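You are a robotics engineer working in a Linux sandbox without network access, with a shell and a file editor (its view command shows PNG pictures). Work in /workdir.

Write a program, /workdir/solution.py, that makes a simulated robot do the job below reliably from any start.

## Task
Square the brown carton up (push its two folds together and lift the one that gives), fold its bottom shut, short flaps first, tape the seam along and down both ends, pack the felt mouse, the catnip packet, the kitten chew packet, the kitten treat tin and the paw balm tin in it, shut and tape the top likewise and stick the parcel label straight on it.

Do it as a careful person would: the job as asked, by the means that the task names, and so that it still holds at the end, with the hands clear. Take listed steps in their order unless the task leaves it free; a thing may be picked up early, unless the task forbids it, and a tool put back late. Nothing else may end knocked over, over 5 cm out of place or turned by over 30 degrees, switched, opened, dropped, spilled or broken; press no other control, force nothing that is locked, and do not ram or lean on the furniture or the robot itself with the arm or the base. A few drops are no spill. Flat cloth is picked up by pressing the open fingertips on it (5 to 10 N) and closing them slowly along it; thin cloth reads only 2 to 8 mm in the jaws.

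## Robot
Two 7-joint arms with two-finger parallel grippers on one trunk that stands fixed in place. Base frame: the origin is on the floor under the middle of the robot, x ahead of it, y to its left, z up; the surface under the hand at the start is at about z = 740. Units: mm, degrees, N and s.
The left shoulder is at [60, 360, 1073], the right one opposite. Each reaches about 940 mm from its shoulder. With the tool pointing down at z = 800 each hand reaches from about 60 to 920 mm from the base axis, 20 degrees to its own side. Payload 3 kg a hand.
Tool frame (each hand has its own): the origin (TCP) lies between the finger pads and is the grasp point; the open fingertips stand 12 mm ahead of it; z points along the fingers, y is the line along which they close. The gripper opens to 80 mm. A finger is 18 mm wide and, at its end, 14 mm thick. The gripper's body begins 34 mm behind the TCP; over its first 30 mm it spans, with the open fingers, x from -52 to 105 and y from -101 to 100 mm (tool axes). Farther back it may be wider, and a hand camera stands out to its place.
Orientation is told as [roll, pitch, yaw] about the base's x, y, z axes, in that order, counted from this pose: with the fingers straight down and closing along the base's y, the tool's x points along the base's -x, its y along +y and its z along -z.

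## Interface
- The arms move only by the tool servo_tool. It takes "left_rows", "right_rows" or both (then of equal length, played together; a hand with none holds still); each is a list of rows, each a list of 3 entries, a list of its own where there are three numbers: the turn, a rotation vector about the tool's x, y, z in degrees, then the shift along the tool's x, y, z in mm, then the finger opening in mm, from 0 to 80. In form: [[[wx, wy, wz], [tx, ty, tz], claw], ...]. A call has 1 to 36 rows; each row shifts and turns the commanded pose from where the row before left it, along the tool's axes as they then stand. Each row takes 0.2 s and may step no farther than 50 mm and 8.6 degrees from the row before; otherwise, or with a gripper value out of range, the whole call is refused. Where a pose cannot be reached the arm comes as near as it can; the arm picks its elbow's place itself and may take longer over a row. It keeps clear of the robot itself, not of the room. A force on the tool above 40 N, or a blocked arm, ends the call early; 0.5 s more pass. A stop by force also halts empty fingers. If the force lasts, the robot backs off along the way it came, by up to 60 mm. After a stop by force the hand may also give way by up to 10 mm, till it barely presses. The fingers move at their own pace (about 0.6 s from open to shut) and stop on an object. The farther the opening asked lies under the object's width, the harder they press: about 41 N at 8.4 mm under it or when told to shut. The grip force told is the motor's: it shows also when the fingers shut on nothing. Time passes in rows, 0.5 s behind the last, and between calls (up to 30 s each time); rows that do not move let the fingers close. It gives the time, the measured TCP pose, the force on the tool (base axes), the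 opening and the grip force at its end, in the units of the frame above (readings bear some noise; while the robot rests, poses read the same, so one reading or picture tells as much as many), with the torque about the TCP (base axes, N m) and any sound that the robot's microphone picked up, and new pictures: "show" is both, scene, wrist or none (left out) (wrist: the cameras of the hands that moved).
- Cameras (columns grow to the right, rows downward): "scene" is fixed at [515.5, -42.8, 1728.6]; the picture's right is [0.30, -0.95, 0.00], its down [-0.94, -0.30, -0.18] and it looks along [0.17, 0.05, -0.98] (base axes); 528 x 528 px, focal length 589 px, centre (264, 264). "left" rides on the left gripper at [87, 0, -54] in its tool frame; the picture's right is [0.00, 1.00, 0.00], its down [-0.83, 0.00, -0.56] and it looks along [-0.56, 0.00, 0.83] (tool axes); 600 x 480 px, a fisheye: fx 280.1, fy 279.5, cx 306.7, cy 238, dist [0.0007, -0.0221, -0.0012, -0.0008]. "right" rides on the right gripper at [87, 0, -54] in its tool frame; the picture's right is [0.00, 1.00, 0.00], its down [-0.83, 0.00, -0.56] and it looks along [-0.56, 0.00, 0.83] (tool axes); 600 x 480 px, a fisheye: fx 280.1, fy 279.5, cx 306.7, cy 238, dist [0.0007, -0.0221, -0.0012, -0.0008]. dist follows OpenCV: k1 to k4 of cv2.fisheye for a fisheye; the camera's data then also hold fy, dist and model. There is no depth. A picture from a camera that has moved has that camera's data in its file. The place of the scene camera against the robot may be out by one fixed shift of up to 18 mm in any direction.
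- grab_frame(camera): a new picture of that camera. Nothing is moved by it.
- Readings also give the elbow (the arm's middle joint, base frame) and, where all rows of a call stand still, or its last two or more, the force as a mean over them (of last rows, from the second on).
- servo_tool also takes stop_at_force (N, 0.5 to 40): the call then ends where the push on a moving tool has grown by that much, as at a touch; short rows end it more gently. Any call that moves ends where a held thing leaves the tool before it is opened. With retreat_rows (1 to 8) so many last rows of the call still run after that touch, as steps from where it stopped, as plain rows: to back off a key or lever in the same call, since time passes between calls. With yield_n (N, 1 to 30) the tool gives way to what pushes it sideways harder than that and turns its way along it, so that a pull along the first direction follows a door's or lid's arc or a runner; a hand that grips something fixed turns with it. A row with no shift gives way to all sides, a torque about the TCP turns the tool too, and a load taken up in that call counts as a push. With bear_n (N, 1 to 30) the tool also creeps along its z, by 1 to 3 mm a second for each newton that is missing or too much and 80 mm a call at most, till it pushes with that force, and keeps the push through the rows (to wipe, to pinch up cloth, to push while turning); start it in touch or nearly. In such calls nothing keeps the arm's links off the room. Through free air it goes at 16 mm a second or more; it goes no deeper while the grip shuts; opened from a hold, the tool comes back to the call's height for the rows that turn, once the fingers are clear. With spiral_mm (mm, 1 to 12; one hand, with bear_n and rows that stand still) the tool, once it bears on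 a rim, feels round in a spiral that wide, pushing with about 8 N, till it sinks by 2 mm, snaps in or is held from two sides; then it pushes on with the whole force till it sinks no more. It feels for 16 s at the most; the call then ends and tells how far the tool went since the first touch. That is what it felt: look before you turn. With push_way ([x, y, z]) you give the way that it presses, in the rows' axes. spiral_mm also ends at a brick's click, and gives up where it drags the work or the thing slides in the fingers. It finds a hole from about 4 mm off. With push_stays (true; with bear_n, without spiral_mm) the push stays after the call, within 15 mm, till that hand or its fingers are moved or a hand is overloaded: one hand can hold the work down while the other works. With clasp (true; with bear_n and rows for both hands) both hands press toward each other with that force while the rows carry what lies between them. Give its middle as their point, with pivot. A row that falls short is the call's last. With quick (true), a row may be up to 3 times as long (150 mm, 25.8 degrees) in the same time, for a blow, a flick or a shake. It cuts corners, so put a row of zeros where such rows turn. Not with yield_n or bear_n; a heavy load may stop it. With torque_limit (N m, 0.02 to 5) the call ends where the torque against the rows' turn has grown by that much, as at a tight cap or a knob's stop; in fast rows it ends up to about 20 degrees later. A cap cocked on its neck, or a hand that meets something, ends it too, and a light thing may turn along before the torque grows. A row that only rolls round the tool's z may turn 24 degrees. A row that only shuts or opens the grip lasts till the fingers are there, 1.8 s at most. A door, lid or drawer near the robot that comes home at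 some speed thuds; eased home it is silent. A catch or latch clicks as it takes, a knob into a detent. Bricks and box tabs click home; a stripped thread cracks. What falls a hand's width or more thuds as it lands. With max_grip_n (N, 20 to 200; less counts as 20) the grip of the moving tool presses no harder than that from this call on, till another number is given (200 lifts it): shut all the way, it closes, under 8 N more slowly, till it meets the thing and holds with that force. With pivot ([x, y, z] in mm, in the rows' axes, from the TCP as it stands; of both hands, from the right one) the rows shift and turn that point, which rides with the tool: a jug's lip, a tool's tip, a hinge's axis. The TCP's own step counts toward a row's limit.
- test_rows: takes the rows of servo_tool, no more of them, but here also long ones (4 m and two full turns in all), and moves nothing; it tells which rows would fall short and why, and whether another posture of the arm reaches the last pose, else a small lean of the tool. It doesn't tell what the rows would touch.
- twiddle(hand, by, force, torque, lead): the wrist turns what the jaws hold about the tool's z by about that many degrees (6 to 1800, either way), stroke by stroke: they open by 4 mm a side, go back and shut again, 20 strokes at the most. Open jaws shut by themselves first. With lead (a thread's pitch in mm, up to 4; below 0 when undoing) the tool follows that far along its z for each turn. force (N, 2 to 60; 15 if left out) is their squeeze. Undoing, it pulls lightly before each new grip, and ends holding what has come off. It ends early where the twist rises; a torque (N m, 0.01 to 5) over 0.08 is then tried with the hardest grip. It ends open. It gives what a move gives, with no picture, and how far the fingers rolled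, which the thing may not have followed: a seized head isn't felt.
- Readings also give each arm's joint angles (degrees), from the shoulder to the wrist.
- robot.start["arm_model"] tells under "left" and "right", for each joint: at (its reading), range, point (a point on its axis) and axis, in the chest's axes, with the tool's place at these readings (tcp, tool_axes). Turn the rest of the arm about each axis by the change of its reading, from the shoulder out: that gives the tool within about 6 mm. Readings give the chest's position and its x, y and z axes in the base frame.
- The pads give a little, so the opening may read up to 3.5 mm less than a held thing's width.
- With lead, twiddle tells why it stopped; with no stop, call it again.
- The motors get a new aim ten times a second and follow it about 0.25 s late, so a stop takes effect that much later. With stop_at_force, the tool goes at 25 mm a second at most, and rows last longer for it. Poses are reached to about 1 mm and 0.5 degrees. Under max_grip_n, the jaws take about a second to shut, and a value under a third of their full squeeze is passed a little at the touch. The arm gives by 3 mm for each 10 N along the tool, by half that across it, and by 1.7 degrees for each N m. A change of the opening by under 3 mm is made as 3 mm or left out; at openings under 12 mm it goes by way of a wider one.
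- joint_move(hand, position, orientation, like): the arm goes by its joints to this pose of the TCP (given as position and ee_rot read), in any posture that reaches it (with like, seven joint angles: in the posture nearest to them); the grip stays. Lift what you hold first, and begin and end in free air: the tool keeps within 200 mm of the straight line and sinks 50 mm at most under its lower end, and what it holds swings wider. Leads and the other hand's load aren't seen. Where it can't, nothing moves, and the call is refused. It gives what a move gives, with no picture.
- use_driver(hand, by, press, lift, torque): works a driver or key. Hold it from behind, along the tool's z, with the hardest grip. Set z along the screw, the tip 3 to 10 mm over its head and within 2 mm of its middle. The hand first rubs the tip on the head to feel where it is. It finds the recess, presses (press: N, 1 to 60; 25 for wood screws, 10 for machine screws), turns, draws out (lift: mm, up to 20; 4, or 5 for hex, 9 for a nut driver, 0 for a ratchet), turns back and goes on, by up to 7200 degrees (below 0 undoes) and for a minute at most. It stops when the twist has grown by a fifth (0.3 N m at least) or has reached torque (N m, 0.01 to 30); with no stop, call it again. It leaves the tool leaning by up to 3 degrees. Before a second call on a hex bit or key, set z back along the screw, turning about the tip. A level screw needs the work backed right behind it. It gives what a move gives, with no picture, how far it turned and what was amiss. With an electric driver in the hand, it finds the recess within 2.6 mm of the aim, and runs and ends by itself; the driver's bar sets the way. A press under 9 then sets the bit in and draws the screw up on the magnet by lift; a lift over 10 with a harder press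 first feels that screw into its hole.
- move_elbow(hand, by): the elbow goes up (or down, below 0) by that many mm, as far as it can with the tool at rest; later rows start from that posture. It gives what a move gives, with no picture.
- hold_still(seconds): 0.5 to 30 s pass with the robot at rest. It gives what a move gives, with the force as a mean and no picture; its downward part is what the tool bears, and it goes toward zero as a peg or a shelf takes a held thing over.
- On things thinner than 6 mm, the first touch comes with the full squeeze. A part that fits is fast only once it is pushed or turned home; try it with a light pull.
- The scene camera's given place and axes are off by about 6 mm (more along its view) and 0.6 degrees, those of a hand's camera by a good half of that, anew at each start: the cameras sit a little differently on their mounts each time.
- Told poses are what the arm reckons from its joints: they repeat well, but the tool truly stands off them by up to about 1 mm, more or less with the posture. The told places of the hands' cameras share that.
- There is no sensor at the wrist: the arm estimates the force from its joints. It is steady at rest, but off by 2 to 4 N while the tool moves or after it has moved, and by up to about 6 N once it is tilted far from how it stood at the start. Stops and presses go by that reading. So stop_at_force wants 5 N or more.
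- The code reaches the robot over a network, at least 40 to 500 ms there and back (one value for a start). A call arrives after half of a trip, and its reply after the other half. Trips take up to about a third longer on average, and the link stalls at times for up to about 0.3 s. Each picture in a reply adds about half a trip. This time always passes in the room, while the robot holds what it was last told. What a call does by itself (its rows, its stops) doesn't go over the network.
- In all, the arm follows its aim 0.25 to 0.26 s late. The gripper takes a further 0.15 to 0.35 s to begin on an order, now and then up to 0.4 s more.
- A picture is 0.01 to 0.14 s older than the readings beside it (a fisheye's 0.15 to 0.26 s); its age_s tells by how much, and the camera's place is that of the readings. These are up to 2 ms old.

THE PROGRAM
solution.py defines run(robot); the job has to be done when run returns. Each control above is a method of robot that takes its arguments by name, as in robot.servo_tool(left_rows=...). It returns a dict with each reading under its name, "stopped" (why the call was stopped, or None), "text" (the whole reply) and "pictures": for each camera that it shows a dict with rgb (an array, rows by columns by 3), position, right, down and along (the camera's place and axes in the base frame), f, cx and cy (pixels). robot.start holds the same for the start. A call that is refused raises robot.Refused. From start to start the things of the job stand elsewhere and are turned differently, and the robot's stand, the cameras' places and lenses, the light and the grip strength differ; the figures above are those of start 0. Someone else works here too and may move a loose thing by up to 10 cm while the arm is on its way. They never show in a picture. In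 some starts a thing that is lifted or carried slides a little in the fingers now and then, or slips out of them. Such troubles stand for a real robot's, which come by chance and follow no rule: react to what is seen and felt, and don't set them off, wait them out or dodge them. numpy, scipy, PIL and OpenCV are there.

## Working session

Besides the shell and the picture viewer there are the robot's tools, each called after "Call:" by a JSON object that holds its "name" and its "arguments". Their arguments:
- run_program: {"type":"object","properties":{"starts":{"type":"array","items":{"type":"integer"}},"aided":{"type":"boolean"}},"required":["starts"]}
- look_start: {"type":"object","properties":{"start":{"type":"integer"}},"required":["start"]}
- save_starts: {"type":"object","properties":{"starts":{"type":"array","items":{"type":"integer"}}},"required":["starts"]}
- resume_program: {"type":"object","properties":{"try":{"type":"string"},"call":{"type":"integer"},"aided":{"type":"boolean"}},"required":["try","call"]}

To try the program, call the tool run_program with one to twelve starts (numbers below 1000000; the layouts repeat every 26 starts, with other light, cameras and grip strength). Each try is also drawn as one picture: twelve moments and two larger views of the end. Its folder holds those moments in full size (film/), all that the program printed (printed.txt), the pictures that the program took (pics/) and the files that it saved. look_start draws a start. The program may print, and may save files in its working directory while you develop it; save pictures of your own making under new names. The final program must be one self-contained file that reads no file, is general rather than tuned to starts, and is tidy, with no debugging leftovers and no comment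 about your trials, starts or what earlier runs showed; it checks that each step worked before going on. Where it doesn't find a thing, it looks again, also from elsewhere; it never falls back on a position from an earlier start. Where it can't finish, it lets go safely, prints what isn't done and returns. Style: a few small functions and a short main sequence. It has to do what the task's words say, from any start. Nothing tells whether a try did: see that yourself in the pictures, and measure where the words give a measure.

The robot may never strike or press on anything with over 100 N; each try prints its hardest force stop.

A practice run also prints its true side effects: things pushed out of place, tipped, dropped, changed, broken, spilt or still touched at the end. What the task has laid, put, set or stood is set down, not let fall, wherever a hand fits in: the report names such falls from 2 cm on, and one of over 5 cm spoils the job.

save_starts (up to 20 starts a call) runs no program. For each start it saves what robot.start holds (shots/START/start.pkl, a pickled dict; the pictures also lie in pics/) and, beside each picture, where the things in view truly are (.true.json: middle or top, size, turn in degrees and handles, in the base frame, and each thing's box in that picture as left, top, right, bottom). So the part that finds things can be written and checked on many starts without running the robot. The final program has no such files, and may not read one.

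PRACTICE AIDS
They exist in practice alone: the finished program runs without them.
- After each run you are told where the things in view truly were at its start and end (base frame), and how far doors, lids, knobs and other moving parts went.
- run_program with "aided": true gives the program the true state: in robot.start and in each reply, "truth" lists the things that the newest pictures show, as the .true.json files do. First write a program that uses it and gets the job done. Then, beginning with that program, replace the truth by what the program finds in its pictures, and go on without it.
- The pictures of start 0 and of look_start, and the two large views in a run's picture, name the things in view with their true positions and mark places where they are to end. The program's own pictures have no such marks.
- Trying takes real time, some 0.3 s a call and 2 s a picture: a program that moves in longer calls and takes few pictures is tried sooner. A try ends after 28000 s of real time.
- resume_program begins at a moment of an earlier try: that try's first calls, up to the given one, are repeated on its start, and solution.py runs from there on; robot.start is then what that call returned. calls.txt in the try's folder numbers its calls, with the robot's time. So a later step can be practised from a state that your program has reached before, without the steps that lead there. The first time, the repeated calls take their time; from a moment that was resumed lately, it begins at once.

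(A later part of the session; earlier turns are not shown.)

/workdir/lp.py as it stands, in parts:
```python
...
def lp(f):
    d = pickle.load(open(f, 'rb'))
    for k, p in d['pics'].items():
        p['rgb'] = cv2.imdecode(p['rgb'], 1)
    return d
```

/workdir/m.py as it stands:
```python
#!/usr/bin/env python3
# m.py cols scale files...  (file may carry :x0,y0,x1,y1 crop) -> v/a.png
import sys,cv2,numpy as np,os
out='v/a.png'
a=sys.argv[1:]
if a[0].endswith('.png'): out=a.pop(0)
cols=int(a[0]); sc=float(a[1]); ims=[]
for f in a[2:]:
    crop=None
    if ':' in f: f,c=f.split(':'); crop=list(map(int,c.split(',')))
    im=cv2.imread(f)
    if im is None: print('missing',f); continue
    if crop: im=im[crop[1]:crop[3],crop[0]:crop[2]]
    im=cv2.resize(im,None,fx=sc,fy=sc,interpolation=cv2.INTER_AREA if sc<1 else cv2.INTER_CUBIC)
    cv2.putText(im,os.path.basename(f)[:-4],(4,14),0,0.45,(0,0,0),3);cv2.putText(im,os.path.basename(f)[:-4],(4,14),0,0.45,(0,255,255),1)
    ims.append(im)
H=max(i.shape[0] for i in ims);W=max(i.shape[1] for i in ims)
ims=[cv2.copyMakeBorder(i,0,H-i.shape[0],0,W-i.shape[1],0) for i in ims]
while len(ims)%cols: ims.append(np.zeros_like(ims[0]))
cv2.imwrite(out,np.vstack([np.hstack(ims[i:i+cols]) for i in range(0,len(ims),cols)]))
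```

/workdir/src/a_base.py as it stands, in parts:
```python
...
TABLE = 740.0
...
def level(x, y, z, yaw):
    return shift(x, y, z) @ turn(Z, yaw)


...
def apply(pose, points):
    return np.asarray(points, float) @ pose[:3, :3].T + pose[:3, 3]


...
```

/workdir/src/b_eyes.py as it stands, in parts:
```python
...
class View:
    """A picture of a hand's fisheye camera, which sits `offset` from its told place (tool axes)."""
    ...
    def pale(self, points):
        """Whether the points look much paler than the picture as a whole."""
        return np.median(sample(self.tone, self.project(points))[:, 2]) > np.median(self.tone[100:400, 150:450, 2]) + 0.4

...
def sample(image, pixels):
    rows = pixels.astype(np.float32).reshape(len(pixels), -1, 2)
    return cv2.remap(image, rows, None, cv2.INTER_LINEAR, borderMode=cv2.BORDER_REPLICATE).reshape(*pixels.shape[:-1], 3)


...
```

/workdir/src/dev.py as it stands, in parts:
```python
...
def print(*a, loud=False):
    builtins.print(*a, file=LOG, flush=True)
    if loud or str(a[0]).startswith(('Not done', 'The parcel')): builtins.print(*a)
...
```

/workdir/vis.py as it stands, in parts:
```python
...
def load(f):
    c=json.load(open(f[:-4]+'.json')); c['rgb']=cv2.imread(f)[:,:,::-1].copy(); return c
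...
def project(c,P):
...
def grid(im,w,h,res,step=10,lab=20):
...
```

```bash
cd /workdir && cat rs.py pv.py kin.py k29.py k28.py; ls runs | tail -40; nproc
```

```text
#!/usr/bin/env python3
# rs.py run count [extra.py] -> solution.py that goes on from that step's checkpoint
import sys,base64,os
d=open('runs/%s/ck%s.pkl'%(sys.argv[1].replace('_','_start'),sys.argv[2]),'rb').read()
s=open('src/z_main.py').read()
s=s.replace("    while steps and insist","""    import base64; name, state, arms.camera_offset, arms.claw = pickle.loads(base64.b64decode(%r))
    vars(work).update(state)
    if 'carton' in state: work.carton = Carton(*state['carton'])
    if 'tube' in state: work.tube = Tube(*state['tube'])
    steps = steps[[n for n, _ in steps].index(name):][:%s]
    while steps and insist"""%(base64.b64encode(d),os.environ.get('N','99')))
if len(sys.argv)>3: s+='\n'+open(sys.argv[3]).read()
open('t_x.py','w').write(s); os.system('sh b.sh t_x.py')
#!/usr/bin/env python3
# pv.py cols scale run:num:cam[:crop] ... -> v/a.png
import sys,os
from lp import *
fs=[]
for a in sys.argv[3:]:
    r,n,c,*crop=a.split(':'); f=glob.glob('runs/%s/v%03d_*.pkl'%(r.replace('_','_start'),int(n)))[0]
    o='v/%s_%s%s.png'%(r,n,c); cv2.imwrite(o,lp(f)['pics'][{'l':'left','r':'right','s':'scene'}[c]]['rgb'][...,::-1]); fs.append(o+''.join(':'+k for k in crop))
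os.system('python3 m.py %s %s %s'%(sys.argv[1],sys.argv[2],' '.join(fs)))
import numpy as np, pickle
from scipy.spatial.transform import Rotation as Rot
AM=pickle.load(open('/workdir/shots/0/start.pkl','rb'))['arm_model']
CH=np.array([0,0,1073.])
def skew(a): return np.array([[0,-a[2],a[1]],[a[2],0,-a[0]],[-a[1],a[0],0]])
class Arm:
    def __init__(s,h):
        m=AM[h]; s.at=np.array(m['at']); s.rng=np.array(m['range']); s.pt=np.array(m['point'])+CH; s.ax=np.array(m['axis']); s.ax/=np.linalg.norm(s.ax,axis=1)[:,None]
        s.tcp=np.array(m['tcp'])+CH; u,_,vt=np.linalg.svd(np.array(m['tool_axes']).T); s.R=u@vt; s.K=[skew(a) for a in s.ax]; s.K2=[k@k for k in s.K]
    def fk(s,q):
        R=np.eye(3);t=np.zeros(3);P=[];A=[]
        for i,d in enumerate(np.radians(q-s.at)):
            P.append(R@s.pt[i]+t);A.append(R@s.ax[i])
            E=np.eye(3)+np.sin(d)*s.K[i]+(1-np.cos(d))*s.K2[i]
            t=t+R@(s.pt[i]-E@s.pt[i]);R=R@E
        return R@s.tcp+t,R@s.R,np.array(P),np.array(A)
    def ik(s,p,R,q0,it=60,centre=0.0):
        q=np.array(q0,float); mid=s.rng.mean(1); half=(s.rng[:,1]-s.rng[:,0])/2
        for k in range(it):
            a,B,P,A=s.fk(q); e=np.r_[(p-a)/300,Rot.from_matrix(R@B.T).as_rotvec()]
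            if np.linalg.norm(e)<2e-4 and (centre==0 or k>it-10): break
            J=np.vstack([np.cross(A,a-P).T/300,A.T]); Ji=J.T@np.linalg.inv(J@J.T+1e-4*np.eye(6))
            dq=Ji@e
            if centre and k<it-10: dq+=(np.eye(7)-Ji@J)@(-centre*((q-mid)/half)**5)
            dq=np.degrees(dq); dq*=min(1,15/(np.abs(dq).max()+1e-9)); q=np.clip(q+dq,s.rng[:,0],s.rng[:,1])
        a,B,P,A=s.fk(q)
        return q,np.linalg.norm(p-a)+300*Rot.from_matrix(R@B.T).magnitude()
    def margin(s,q): return min((q-s.rng[:,0]).min(),(s.rng[:,1]-q).min())
ARM={h:Arm(h) for h in ('left','right')}
if __name__=='__main__':
    print(ARM['left'].fk(np.array([11.2, 46.9, 11.5, 100.0, -14.8, 34.7, -58.5]))[:2]); print(ARM['right'].fk(np.array([3.2, 38.7, 0.7, 112.5, -1.1, 28.5, -85.3]))[:2])
from k25 import *
for z in (916.5,832.5):
  for start in (138,133):
    for dx in (0,4,8,12):
      s=''
      for yaw in (-23,-21.5,-20,-18.5,-17):
        for dy in (0,8):
          box=level(581+dx,-115+dy,z,yaw); P=box @ shift(start, 0, CARD / 2 -38) @ turn(Y, 136) @ turn(X, 90) @ GUN_GRIP
          q,e=A.ik(P[:3,3],P[:3,:3],[-12,55,10,63,80,68,100]); s+=' %3d%-3s'%(q[3],'!%d'%e if e>1 else '')
        s+='|'
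      print(z,start,dx,s)
from ev import *
import pickle, json
def leaf(x,y,yaw):
    F=level(x,y,740,yaw); c=apply(F,[(-96.5,-210,0),(-96.5,210,0),(0,210,265),(0,-210,265)])
    return np.stack([c,np.roll(c,1,0)],1),()
def edge(x,y,yaw):
    return apply(level(x,0,740,yaw),[[(0,-450,0),(0,450,0)]]),()
ims=[]
for s in range(26):
    st=pickle.load(open('shots/%d/start.pkl'%s,'rb'))
    V=[View(st['pictures'][h],np.eye(4)) for h in HANDS]
    l,q=best_fit(V,leaf,grid(range(940,1150,35),range(-200,100,50),(-15,0,15)),(20,25,7))
    e,qe=best_fit(V,edge,grid(range(430,530,15),(0,),(0,)),(10,.1,1))
    F=level(l[0],l[1],740,l[2]); g=[]
    for box in (level(581,-115,916.5,-20),level(581,-115,832.5,-20)):
        p=apply(inverse(F),apply(box,[(388,-25,16),(388,-60,16),(388,-100,16)])); d=-96.5+(p[:,2])*0.364-p[:,0]; g.append(np.maximum(d,np.abs(p[:,1])-210).min())
    print(s,'leaf',l.round(),'%.2f'%q,'gap',np.round(g),'edge',e[[0,2]].round(),'%.2f'%qe)
071_start32
072_start29
073_start30
074_start104
074_start29
074_start31
074_start32
074_start34
074_start39
074_start40
074_start41
075_start104
076_start104
076_start31
076_start32
076_start42
077_start29
077_start42
077_start43
077_start44
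077_start45
077_start46
077_start47
077_start48
078_start45
079_start29
079_start31
079_start42
079_start44
079_start46
079_start49
079_start50
079_start51
080_start49
081_start49
082_start49
083_start29
083_start42
083_start50
083_start51
2
```

```bash
cd /workdir && grep -n "FAILED\|STEP\|NOTE\|While" runs/079_start50/log.txt | head -40; sed -n '/shut and tape its top/,$p' runs/079_start50/log.txt | head -40 | cut -c1-220; cat k25.py lp.py ev.py
```

```text
1:STEP #0 t=0 look round
5:STEP #9 t=5 square the carton up
15:STEP #30 t=73 stand it bottom up
21:STEP #56 t=116 shut and tape its bottom
60:   #131 NOTE heard: snap
67:STEP #145 t=286 lay it over
71:STEP #160 t=320 stand it upright
76:STEP #180 t=356 pack the felt mouse
88:STEP #212 t=413 pack the catnip packet
100:STEP #243 t=471 pack the kitten chew packet
111:STEP #270 t=516 pack the kitten treat tin
123:STEP #301 t=568 pack the paw balm tin
134:STEP #328 t=610 shut and tape its top
145:   #371 NOTE stopped in row 24 (right hand): the force on the tool passed its limit at 40 N (the readings are from after the stop); the commanded pose is now the measured one
146:FAILED #371 t=703 stopped in row 24 (right hand): the force on the tool passed its limit at 40 N (the readin | move:147 < go:152 < tape_seam:911 < shut_and_tape:955
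149:While trying to shut and tape its top: stopped in row 24 (right hand): the force on the tool passed its limit at 40 N (the readings are from after the stop); the commanded pose is now the measured one.
150:   #379 NOTE right hand out of reach, approached as far as the arm can: row 4 (row 4: the arm is stretched; short by 8.0 mm and 4.0 degrees)
151:   #381 NOTE right hand out of reach, approached as far as the arm can: row 2 (row 2: the arm is stretched; short by 16.0 mm and 8.0 degrees)
STEP #328 t=610 shut and tape its top
SEE 41 #330 t=616 carton [ 587.3 -120.8  -19.2   -1.7   -1.4   -1.4   -2.2  -29.9] q0.22 err [-1.1  1.2 -0.2  0.3] bb90 bt-29 ft-1 lt-1 rb89 rt-1 
SEE 42 #335 t=631 carton [ 585.1 -120.2  -19.1   -2.    56.    -3.4   -1.7  -30. ] q0.22 err [-0.4  0.9 -0.1 -0.1] bt-29 ft-1 lb89 lt-1 rt55 
SEE 43 #341 t=646 carton [ 587.8 -119.4  -18.6   -2.1   55.2   55.4   -2.2  -30.3] q0.26 err [-0.6  0.3 -0.6 -0.4] bb90 bt-29 ft-1 lt55 rt55 
SEE 44 #348 t=663 carton [ 588.9 -123.2  -19.6   -2.2   82.9   87.8   33.9  -30.4] q0.27 err [-0.1 -1.  -0.6 -0.5] bt-29 fb90 ft34 lb89 lt88 rt82 
SEE 45 #350 t=667 carton [ 590.9 -120.3  -18.2   -2.3   90.2   89.2   87.2  -29.3] q0.29 err [ 1.2  0.2 -0.2 -0.1] bb90 bt-29 fb90 ft90 lb89 lt89 rt89 
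shut #353 t=675 l[512.7 -97.3 846.7] F[-0.1  1.3  9.8] w51 r[ 664.3 -183.1  849.6] F[0.3 1.5 9.7] w0
SEE 46 #357 t=679 carton [ 588.3 -123.5  -16.8   -2.4   83.4   87.8   88.4   88.2] q0.18 err [-0.7 -0.5  0.2 -0. ] bb90 bt90 fb90 ft89 rb89 rt89 
SEE 47 #360 t=682 carton [ 585.1 -111.1  -17.1   -2.    89.5   89.7   87.6   88. ] q0.21 err [-0.9 -1.1 -0.1  0.4] bb90 bt90 fb90 ft89 rb89 rt89 
SEE 48 #362 t=685 tape gun [ 837.7 -503.2    0.2] q0.31 err  
SEE 49 #364 t=687 tape gun [ 840.7 -502.1    0.8] q0.31 err [-0.5  0.3] 
   #371 NOTE stopped in row 24 (right hand): the force on the tool passed its limit at 40 N (the readings are from after the stop); the commanded pose is now the measured one
FAILED #371 t=703 stopped in row 24 (right hand): the force on the tool passed its limit at 40 N (the readin | move:147 < go:152 < tape_seam:911 < shut_and_tape:955
end #371 t=703 l[510.1 -83.7 849.5] F[0.6 2.3 4.6] w51 q[ 45  31   0 109   0  39  26] r[ 870.1 -190.   903.2] F[-0.2  0.8 -2.2] w22 q[ -6  75  12  44  75  76 108]
SEE 50 #374 t=703 failed None q0.00 err  
While trying to shut and tape its top: stopped in row 24 (right hand): the force on the tool passed its limit at 40 N (the readings are from after the stop); the commanded pose is now the measured one.
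   #379 NOTE right hand out of reach, approached as far as the arm can: row 4 (row 4: the arm is stretched; short by 8.0 mm and 4.0 degrees)
   #381 NOTE right hand out of reach, approached as far as the arm can: row 2 (row 2: the arm is stretched; short by 16.0 mm and 8.0 degrees)
Not done: shut and tape its top, stick the label on.
import numpy as np
for f in ('a_base','b_eyes','c_carton','d_tape'): exec(open('src/%s.py'%f).read())
from kin import ARM
A=ARM['right']
def follow(q,poses):
    out=[]
    for a,b in zip(poses,poses[1:]):
        worst=0
        for p in np.linspace(0,1,9)[1:]:
            P=between(a,b,p); q,e=A.ik(P[:3,3],P[:3,:3],q); worst=max(worst,e)
        out.append((q.round().astype(int),round(worst)))
    return out
def path(box,pitch=52,after=((-161.6,-10,35,-20),(-161.6,35,10,-105),(-60,90,0,-180))):
    def roller(x, z, pitch, y=0): return box @ shift(x, y, CARD / 2 + z) @ turn(Y, 90 - pitch) @ turn(X, 90) @ GUN_GRIP
    e=113.6
    keys=[(132,-38,-46),(122,-9,-46),(104,8,0),(32,8,0),(-108,8,0),(-e-8,12,30),(-e-18,10,pitch),(-e-22,-14,pitch),(-123,-42,pitch),(-e-35,-42,pitch),*after]
    return [roller(*k) for k in keys]+[shift(z=280)@level(830,-500,779,0)@GUN_GRIP]
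if __name__=='__main__':
  for x,y,yaw in ((572,-119,-30),(581,-115,-20),(581,-115,-17),(600,-122,-20),(600,-122,-17),(615,-125,-17),(615,-125,-14),(630,-130,-17)):
    for z in (916.5,832.5):
        P=path(level(x,y,z,yaw)); q,_=A.ik(P[0][:3,3],P[0][:3,:3],[-12,45,10,83,88,68,100])
        o=follow(q,P); print(x,y,yaw,z,*['%s%s'%(o[i][0],'!%d'%o[i][1] if o[i][1]>1 else '') for i in (6,8,10,11,12)])
import pickle, cv2, numpy as np, glob
def lp(f):
    d = pickle.load(open(f, 'rb'))
    for k, p in d['pics'].items():
        p['rgb'] = cv2.imdecode(p['rgb'], 1)
    return d
import sys
for f in ('a_base','b_eyes'): exec(open('src/%s.py'%f).read())
from lp import *
import vis, time
np.set_printoptions(precision=1, suppress=True, linewidth=200)
def draw(view, model, numbers, crop=None, sc=1, col=(0,255,0), im=None):
    if im is None: im=cv2.resize(view.lens['rgb'],None,fx=sc,fy=sc,interpolation=cv2.INTER_CUBIC)
    edges,blocks=model(*numbers)
    for a,b in edges:
        P=a+np.linspace(0,1,int(np.linalg.norm(b-a)/(4/sc))+2)[:,None]*(b-a)
        for p in view.project(P)[view.sees(P,blocks)]:
            x,y=((p+.5)*sc-.5).round().astype(int); im[y:y+1+(sc<1.5),x:x+1+(sc<1.5)]=col
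    if crop: im=im[int(crop[1]*sc):int(crop[3]*sc),int(crop[0]*sc):int(crop[2]*sc)]
    return im
CARD, FLAP, HALF_L, HALF_W, DEEP = 3.6, 86.5, 111.8, 86.8, 91.0
def calib(V):
    r=[fit([v],lambda *n:(apply(v.tool,pads(*n)[0]),()),(0,0,0),(5,5,5)) for v in V]
    return max(r,key=lambda a:a[1])[0]
def tbox(T):
    """true x, y, yaw, skew, rim, flaps of a standing carton"""
    c=T['brown carton']; yaw=(c['yaw']+90)%180-90; F=level(*c['centre'],yaw)
    W={k.split()[2]:apply(inverse(F),e['centre']) for k,e in T.items() if k.endswith('wall')}
    if 'back' in W: sk=np.degrees(np.arcsin(W['back'][0]/170)); 
    elif W: w=next(iter(W.values())); sk=np.degrees(np.arcsin((w[0]-np.sign(w[0])*111.8)/85))
    else: sk=0
    mid=apply(F,(85*sin(sk),85*cos(sk)+1.8,0))
    return np.array([*mid[:2],yaw,sk]),c['centre'][2]+45.5
def tflaps(T):
    return {''.join(w[0] for w in k.split()[2:4]):int(e['now']) for k,e in T.items() if k.endswith('flap') and 'now' in e}
```

```bash
cd /workdir && ls runs/079_start50 | head -70 | tr '\n' ' '; python3 pv.py 2 1 079_50:46:r 079_50:50:s 079_50:50:r 079_50:50:l
```

```text
calls.txt ck0.pkl ck145.pkl ck160.pkl ck180.pkl ck212.pkl ck243.pkl ck270.pkl ck30.pkl ck301.pkl ck328.pkl ck56.pkl ck9.pkl film.png log.txt printed.txt solution.py v001_label.pkl v002_gun.pkl v003_carton.pkl v004_carton.pkl v005_carton.pkl v006_carton.pkl v007_carton.pkl v008_carton.pkl v009_carton.pkl v010_carton.pkl v011_carton.pkl v012_carton.pkl v013_carton.pkl v014_carton.pkl v015_gun.pkl v016_gun.pkl v017_carton.pkl v018_carton.pkl v019_end.pkl v020_carton.pkl v021_mouse.pkl v022_mouse.pkl v023_carton.pkl v024_carton.pkl v025_packet.pkl v026_packet.pkl v027_carton.pkl v028_carton.pkl v029_packet.pkl v030_packet.pkl v031_carton.pkl v032_carton.pkl v033_tin.pkl v034_tin.pkl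 v035_carton.pkl v036_carton.pkl v037_tin.pkl v038_tin.pkl v039_carton.pkl v040_carton.pkl v041_carton.pkl v042_carton.pkl v043_carton.pkl v044_carton.pkl v045_carton.pkl v046_carton.pkl v047_carton.pkl v048_gun.pkl v049_gun.pkl v050_failed.pkl 
```

View /workdir/v/a.png

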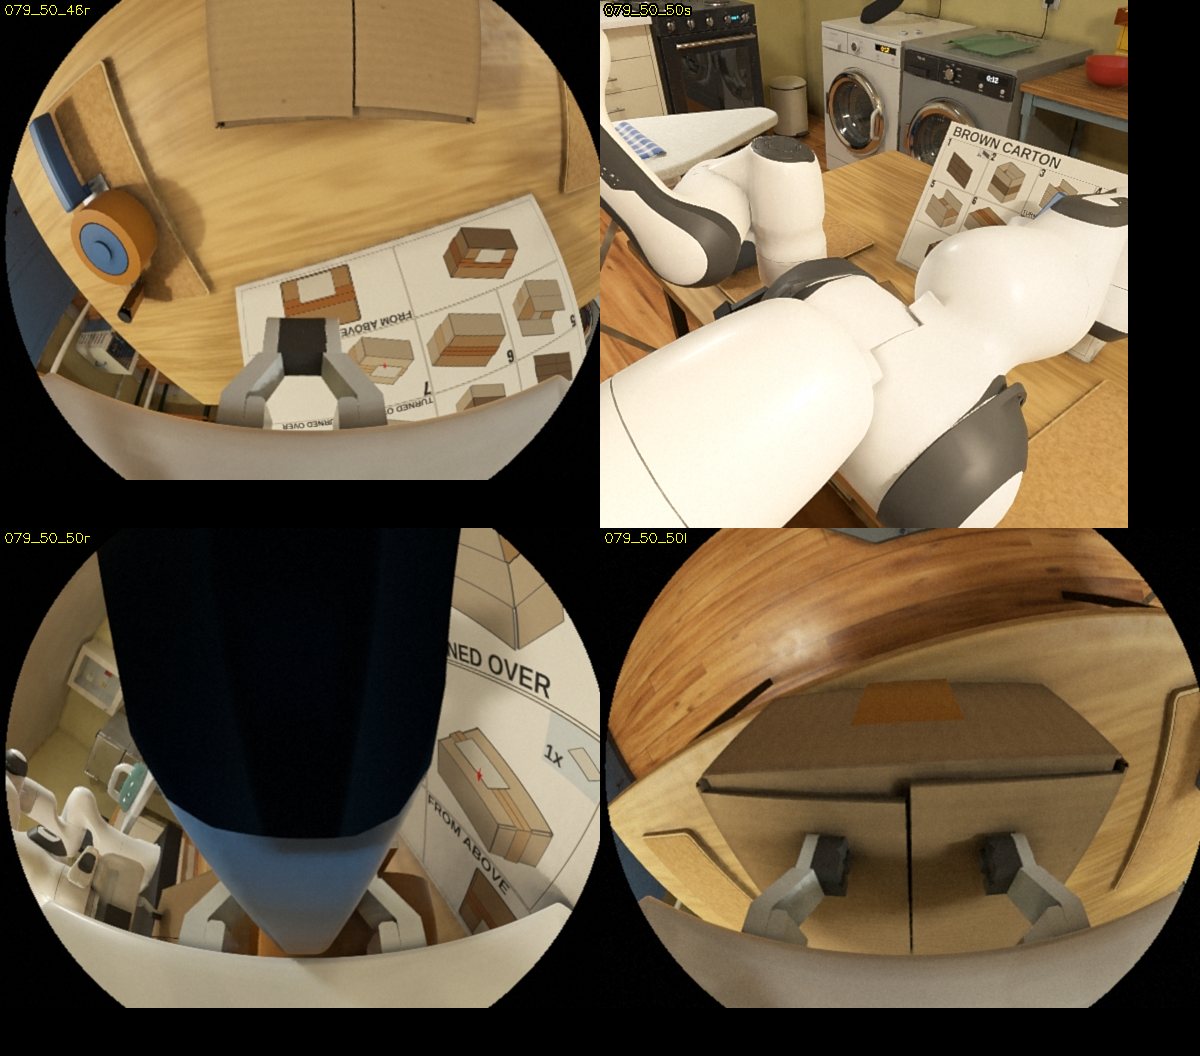

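```bash
cd /workdir && python3 k28.py; cat m.py; python3 m.py 7 0.33 $(for s in $(seq 0 25); do ls shots/$s/pics/*right.png; done)
```

```text
0 leaf [1004.  -70.   -3.] 0.24 gap [31.  0.] edge [464.  -0.] 0.33
1 leaf [1062.   97.  -18.] 0.24 gap [178. 178.] edge [464.  -0.] 0.29
2 leaf [1030. -147.   -6.] 0.20 gap [54. 23.] edge [457.  -1.] 0.18
3 leaf [1040.   14.    4.] 0.21 gap [95. 68.] edge [460.   1.] 0.27
4 leaf [1004.  -91.    9.] 0.21 gap [69. 39.] edge [449.   1.] 0.19
5 leaf [1066. -144.    2.] 0.26 gap [106.  76.] edge [506.  -0.] 0.27
6 leaf [1058.  -70.  -20.] 0.21 gap [20. 20.] edge [458.  -1.] 0.32
7 leaf [1066.    6.   -3.] 0.21 gap [86. 74.] edge [458.  -0.] 0.27
8 leaf [1094.   57.   -3.] 0.20 gap [127. 127.] edge [510.  -0.] 0.28
9 leaf [1088.   47.    9.] 0.26 gap [170. 140.] edge [510.   0.] 0.33
10 leaf [997.  35.  -1.] 0.18 gap [97. 97.] edge [464.   1.] 0.27
11 leaf [1063.  -14.   16.] 0.18 gap [164. 134.] edge [457.  -1.] 0.19
12 leaf [1050.  -76.    0.] 0.18 gap [86. 56.] edge [464.  -0.] 0.29
13 leaf [1089.   -5.  -12.] 0.20 gap [82. 82.] edge [459.  -1.] 0.23
14 leaf [1061.  -23.   13.] 0.25 gap [150. 119.] edge [458.  -1.] 0.19
15 leaf [1000.  -18.   -3.] 0.16 gap [46. 46.] edge [462.  -0.] 0.27
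16 leaf [1106.  -98.   -1.] 0.31 gap [141. 110.] edge [504.  -0.] 0.25
17 leaf [1075.  -73.   -4.] 0.18 gap [97. 66.] edge [509.  -0.] 0.27
18 leaf [1050.  -33.    9.] 0.21 gap [122.  91.] edge [462.   0.] 0.28
19 leaf [1041.    8.   -4.] 0.26 gap [76. 76.] edge [457.  -0.] 0.27
20 leaf [1043.  -46.  -12.] 0.19 gap [32. 32.] edge [460.  -0.] 0.27
21 leaf [1023.    7.    5.] 0.20 gap [85. 59.] edge [459.  -0.] 0.31
22 leaf [1042. -176.    2.] 0.16 gap [82. 51.] edge [509.  -0.] 0.27
23 leaf [1001. -133.   -1.] 0.23 gap [36.  5.] edge [459.   0.] 0.25
24 leaf [1142. -196.   -4.] 0.21 gap [173. 142.] edge [452.  -1.] 0.20
25 leaf [1003.  -89.   14.] 0.18 gap [81. 51.] edge [460.  -1.] 0.28
#!/usr/bin/env python3
# m.py cols scale files...  (file may carry :x0,y0,x1,y1 crop) -> v/a.png
import sys,cv2,numpy as np,os
out='v/a.png'
a=sys.argv[1:]
if a[0].endswith('.png'): out=a.pop(0)
cols=int(a[0]); sc=float(a[1]); ims=[]
for f in a[2:]:
    crop=None
    if ':' in f: f,c=f.split(':'); crop=list(map(int,c.split(',')))
    im=cv2.imread(f)
    if im is None: print('missing',f); continue
    if crop: im=im[crop[1]:crop[3],crop[0]:crop[2]]
    im=cv2.resize(im,None,fx=sc,fy=sc,interpolation=cv2.INTER_AREA if sc<1 else cv2.INTER_CUBIC)
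    cv2.putText(im,os.path.basename(f)[:-4],(4,14),0,0.45,(0,0,0),3);cv2.putText(im,os.path.basename(f)[:-4],(4,14),0,0.45,(0,255,255),1)
    ims.append(im)
H=max(i.shape[0] for i in ims);W=max(i.shape[1] for i in ims)
ims=[cv2.copyMakeBorder(i,0,H-i.shape[0],0,W-i.shape[1],0) for i in ims]
while len(ims)%cols: ims.append(np.zeros_like(ims[0]))
cv2.imwrite(out,np.vstack([np.hstack(ims[i:i+cols]) for i in range(0,len(ims),cols)]))
```

View /workdir/v/a.png

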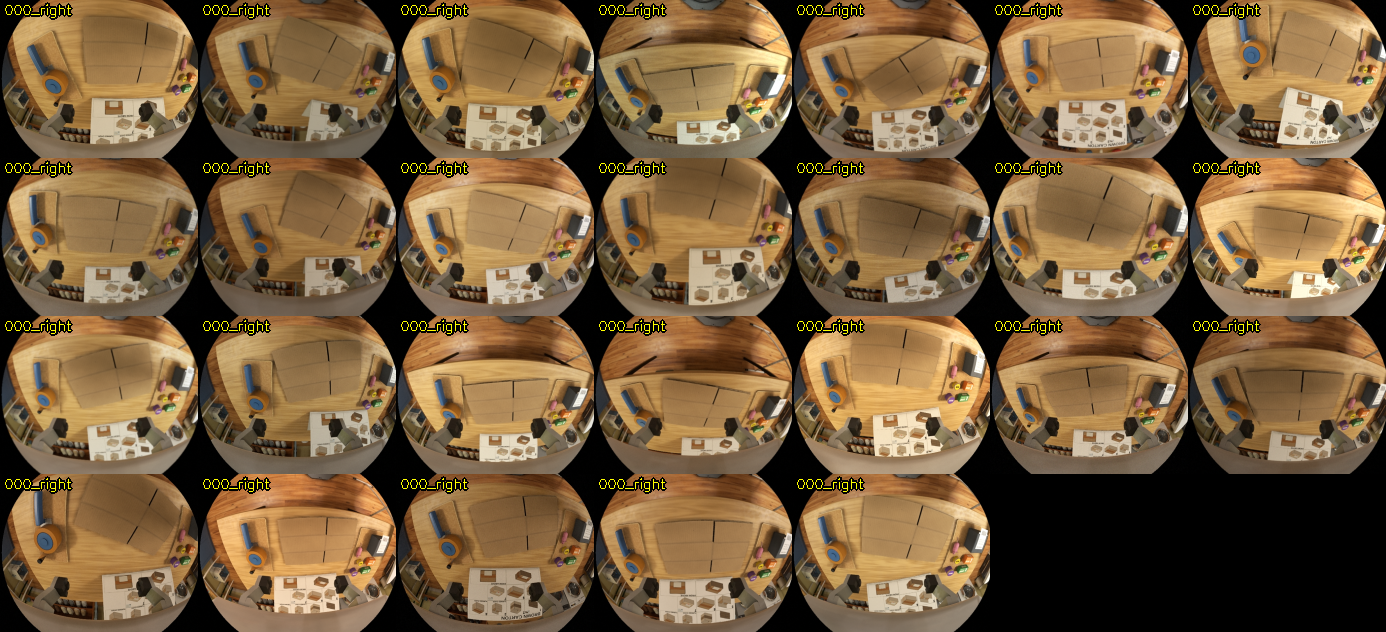

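```bash
cd /workdir && cat > k30.py <<'E'
from ev import *
PLACE=level(581,-115,0,-20)
for f in sorted(glob.glob('runs/0[78]*/v*_carton.pkl')):
    d=pickle.load(open(f,'rb'))
    P=d['poses'].get('right')
    if P is None or 'left' not in d['pics'] or min(abs(P[2,3]-120-z) for z in (916.5,832.5))>3 or abs(P[2,2]+1)>.01 or P[0,3]<690: continue
    d=lp(f); v=View(d['pics']['right'],P,d['offset']['right'])
    base=np.median(v.tone[100:400,150:450,2])
    prof=[np.median(sample(v.tone,v.project(apply(PLACE,grid((x,),(-30,-20),(TABLE,)))))[:,2])-base for x in range(260,400,10)]
    room=next((x for x in range(260, 400, 3) if v.pale(apply(PLACE, grid((x,), (-30, -20), (TABLE,))))), 400)
    print(f[5:22],int(f.split('start')[1].split('/')[0])%26,int(P[2,3]),room,(np.array(prof)*10).round().astype(int))
E
python3 k30.py | awk '!seen[$2" "$3" "substr($1,1,12)]++' | sort -k2,2n | cut -c1-110
```

```text
070_start104/v013 0 1036 347 [-1  0 -1 -1  1  1  0 -2 -1  5  6  6  6  6]
071_start104/v012 0 1037 344 [-1  0 -1 -1  1  1  0 -2  1  5  6  6  6  6]
071_start28/v012_ 2 1037 368 [ 0  1  0  0  1  1  0 -1 -1 -1 -2  6  0 -2]
071_start28/v039_ 2 953 368 [-1  1 -1  0  0  1  0 -1 -2 -2 -2  5  3 -2]
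077_start29/v013_ 3 1036 400 [ 0  0  0  0  1  1  0 -1 -1 -1  0  0 -1 -1]
079_start29/v014_ 3 1036 400 [-1  0  0  0  1  1  0 -1 -1 -1  0  0 -1 -1]
079_start29/v047_ 3 953 400 [ 0  1  0  0  1  1  0 -1 -1 -1  0  0 -1 -1]
079_start29/v048_ 3 952 400 [ 0  0  0  0  1  1  0 -1 -1 -1  0  0 -1 -1]
083_start29/v014_ 3 1037 400 [ 0  0  0  1  2  1  1 -1  0 -1  1  0 -1  0]
083_start29/v023_ 3 1036 400 [ 0  0  0  1  2  1  1  0  0 -1  1  0 -1  0]
083_start29/v039_ 3 1035 400 [ 0  1  0  0  2  1  1  0  0 -1  1  0 -1  0]
070_start30/v013_ 4 1037 389 [-1  0  0  0  1  1  0 -1 -1 -1  0 -1  0  5]
071_start30/v013_ 4 1038 386 [-1  0  0  0  1  1  0 -1 -1 -1 -1 -1  1  5]
071_start30/v042_ 4 952 389 [-1  0 -1 -1  1  1  0 -1 -1 -1 -1 -1 -1  5]
071_start31/v012_ 5 1036 400 [ 0  0  1  1  2  0  1  0  0  1  2  1  0 -1]
074_start31/v012_ 5 1036 400 [ 0  0  1  1  2  1  1  0  0  0  2  1  1 -1]
076_start31/v013_ 5 1036 400 [ 0  0  1  2  2  1  1  0  0  0  2  1  1 -1]
076_start31/v014_ 5 1037 400 [ 0  0  1  2  2  0  1  0  0  1  1  1  0 -1]
079_start31/v013_ 5 1037 400 [ 0  0  1  2  2  1  0  0  0  0  2  1  1 -1]
079_start31/v048_ 5 952 400 [ 0  0  1  1  2  1  0  0  0  0  1  1  0 -1]
076_start32/v014_ 6 1037 400 [ 0  0  0  0  1  1  0 -1 -1 -1 -1 -1 -4 -3]
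076_start32/v047_ 6 953 400 [-1  0  0  0  1  1  0 -1 -1 -1 -1 -2 -4 -4]
074_start41/v012_ 15 1037 400 [ 0  1  0  0  0  1  0 -1 -2 -1 -2  0 -1 -2]
074_start41/v038_ 15 952 400 [-1  0 -1  0  0  0  0 -1 -2 -2 -2  0 -2 -3]
076_start42/v024_ 16 1036 400 [ 0  0  1  1  1  0  1  0  0  1  1  1  0 -1]
076_start42/v025_ 16 1037 400 [ 0  0  1  1  1  0  1  0  0  1  1  1  0 -1]
076_start42/v035_ 16 1035 400 [ 0  0  1  1  1  0  1  0  0  1  1  1  0 -1]
079_start42/v014_ 16 1036 400 [ 0  0  1  1  1  0  1  0  0  1  1  1  0 -1]
083_start42/v014_ 16 1037 400 [ 0  0  1  2  2  0  1  0  0  1  1  1  0 -1]
083_start42/v015_ 16 1036 400 [ 0  0  1  2  2  0  1  0  0  1  1  1  0 -1]
077_start43/v013_ 17 1036 400 [ 0  0  1  1  1  0  0  0  0  0  1  1  0 -1]
077_start43/v047_ 17 953 400 [ 0  0  1  1  1  0  0  0  0  0  1  1  0 -1]
077_start44/v013_ 18 1036 400 [ 0  0 -1  0  1  1  0  0 -1 -1  0  0  0 -1]
077_start44/v014_ 18 1037 400 [-1  1  0 -1  1  1  0  0 -1 -1  0  0 -1 -1]
079_start44/v013_ 18 1036 400 [-1  0  0  0  1  1  0 -1 -1 -1  0  0 -1 -1]
079_start44/v050_ 18 952 400 [-1  0 -1 -1  1  1  0 -1 -1 -1  0  0 -1 -1]
077_start45/v013_ 19 1036 400 [ 0  1  0  0  1  1  0 -1 -1 -1  1  0 -1  0]
077_start45/v045_ 19 951 400 [-1  0 -1 -1  1  1  0 -1 -1 -1  0  0 -2 -1]
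077_start45/v046_ 19 952 400 [-1  0 -1 -1  1  1  0 -1 -1 -1  0  0 -2 -1]
077_start46/v014_ 20 1036 400 [ 0  0  0  0  1  1  0 -1 -1 -1  0 -1 -2 -2]
079_start46/v013_ 20 1036 400 [ 0 -1  0  1  1  1  0 -1 -1 -1  0 -1 -2 -2]
077_start47/v013_ 21 1036 400 [ 0  0  0  0  1  1  0 -1 -1 -1  0  0 -1  0]
077_start48/v013_ 22 1037 395 [ 0  0  1  1  1  1  1  0  0  1  1  0 -1  2]
077_start48/v014_ 22 1036 395 [ 0  0  1  1  2  0  0  0  0  1  1  0 -1  1]
079_start49/v013_ 23 1037 350 [ 0  0 -1 -1  1  1  0 -1 -2  4  3 -3 -3 -3]
079_start50/v014_ 24 1036 323 [-1  0 -1 -1  0 -1  3  3  4  4  3  0 -7 -6]
079_start50/v046_ 24 953 326 [-1  0 -1 -1  0 -1  1  5  1  4  4  3  1 -7]
079_start50/v047_ 24 952 323 [-1 -1 -1 -1  0 -2  2  4  1  4  4  3  0 -8]
083_start50/v013_ 24 1037 323 [-1  0 -1 -1  0 -1  3  2  4  4  2 -1 -7 -6]
079_start51/v013_ 25 1037 400 [-1  0 -1 -1  1  1  0  0 -1 -1  0  0 -1 -1]
083_start51/v013_ 25 1037 400 [-1  0 -1  0  1  1  0  0 -1 -1 -1  0  0 -1]
```

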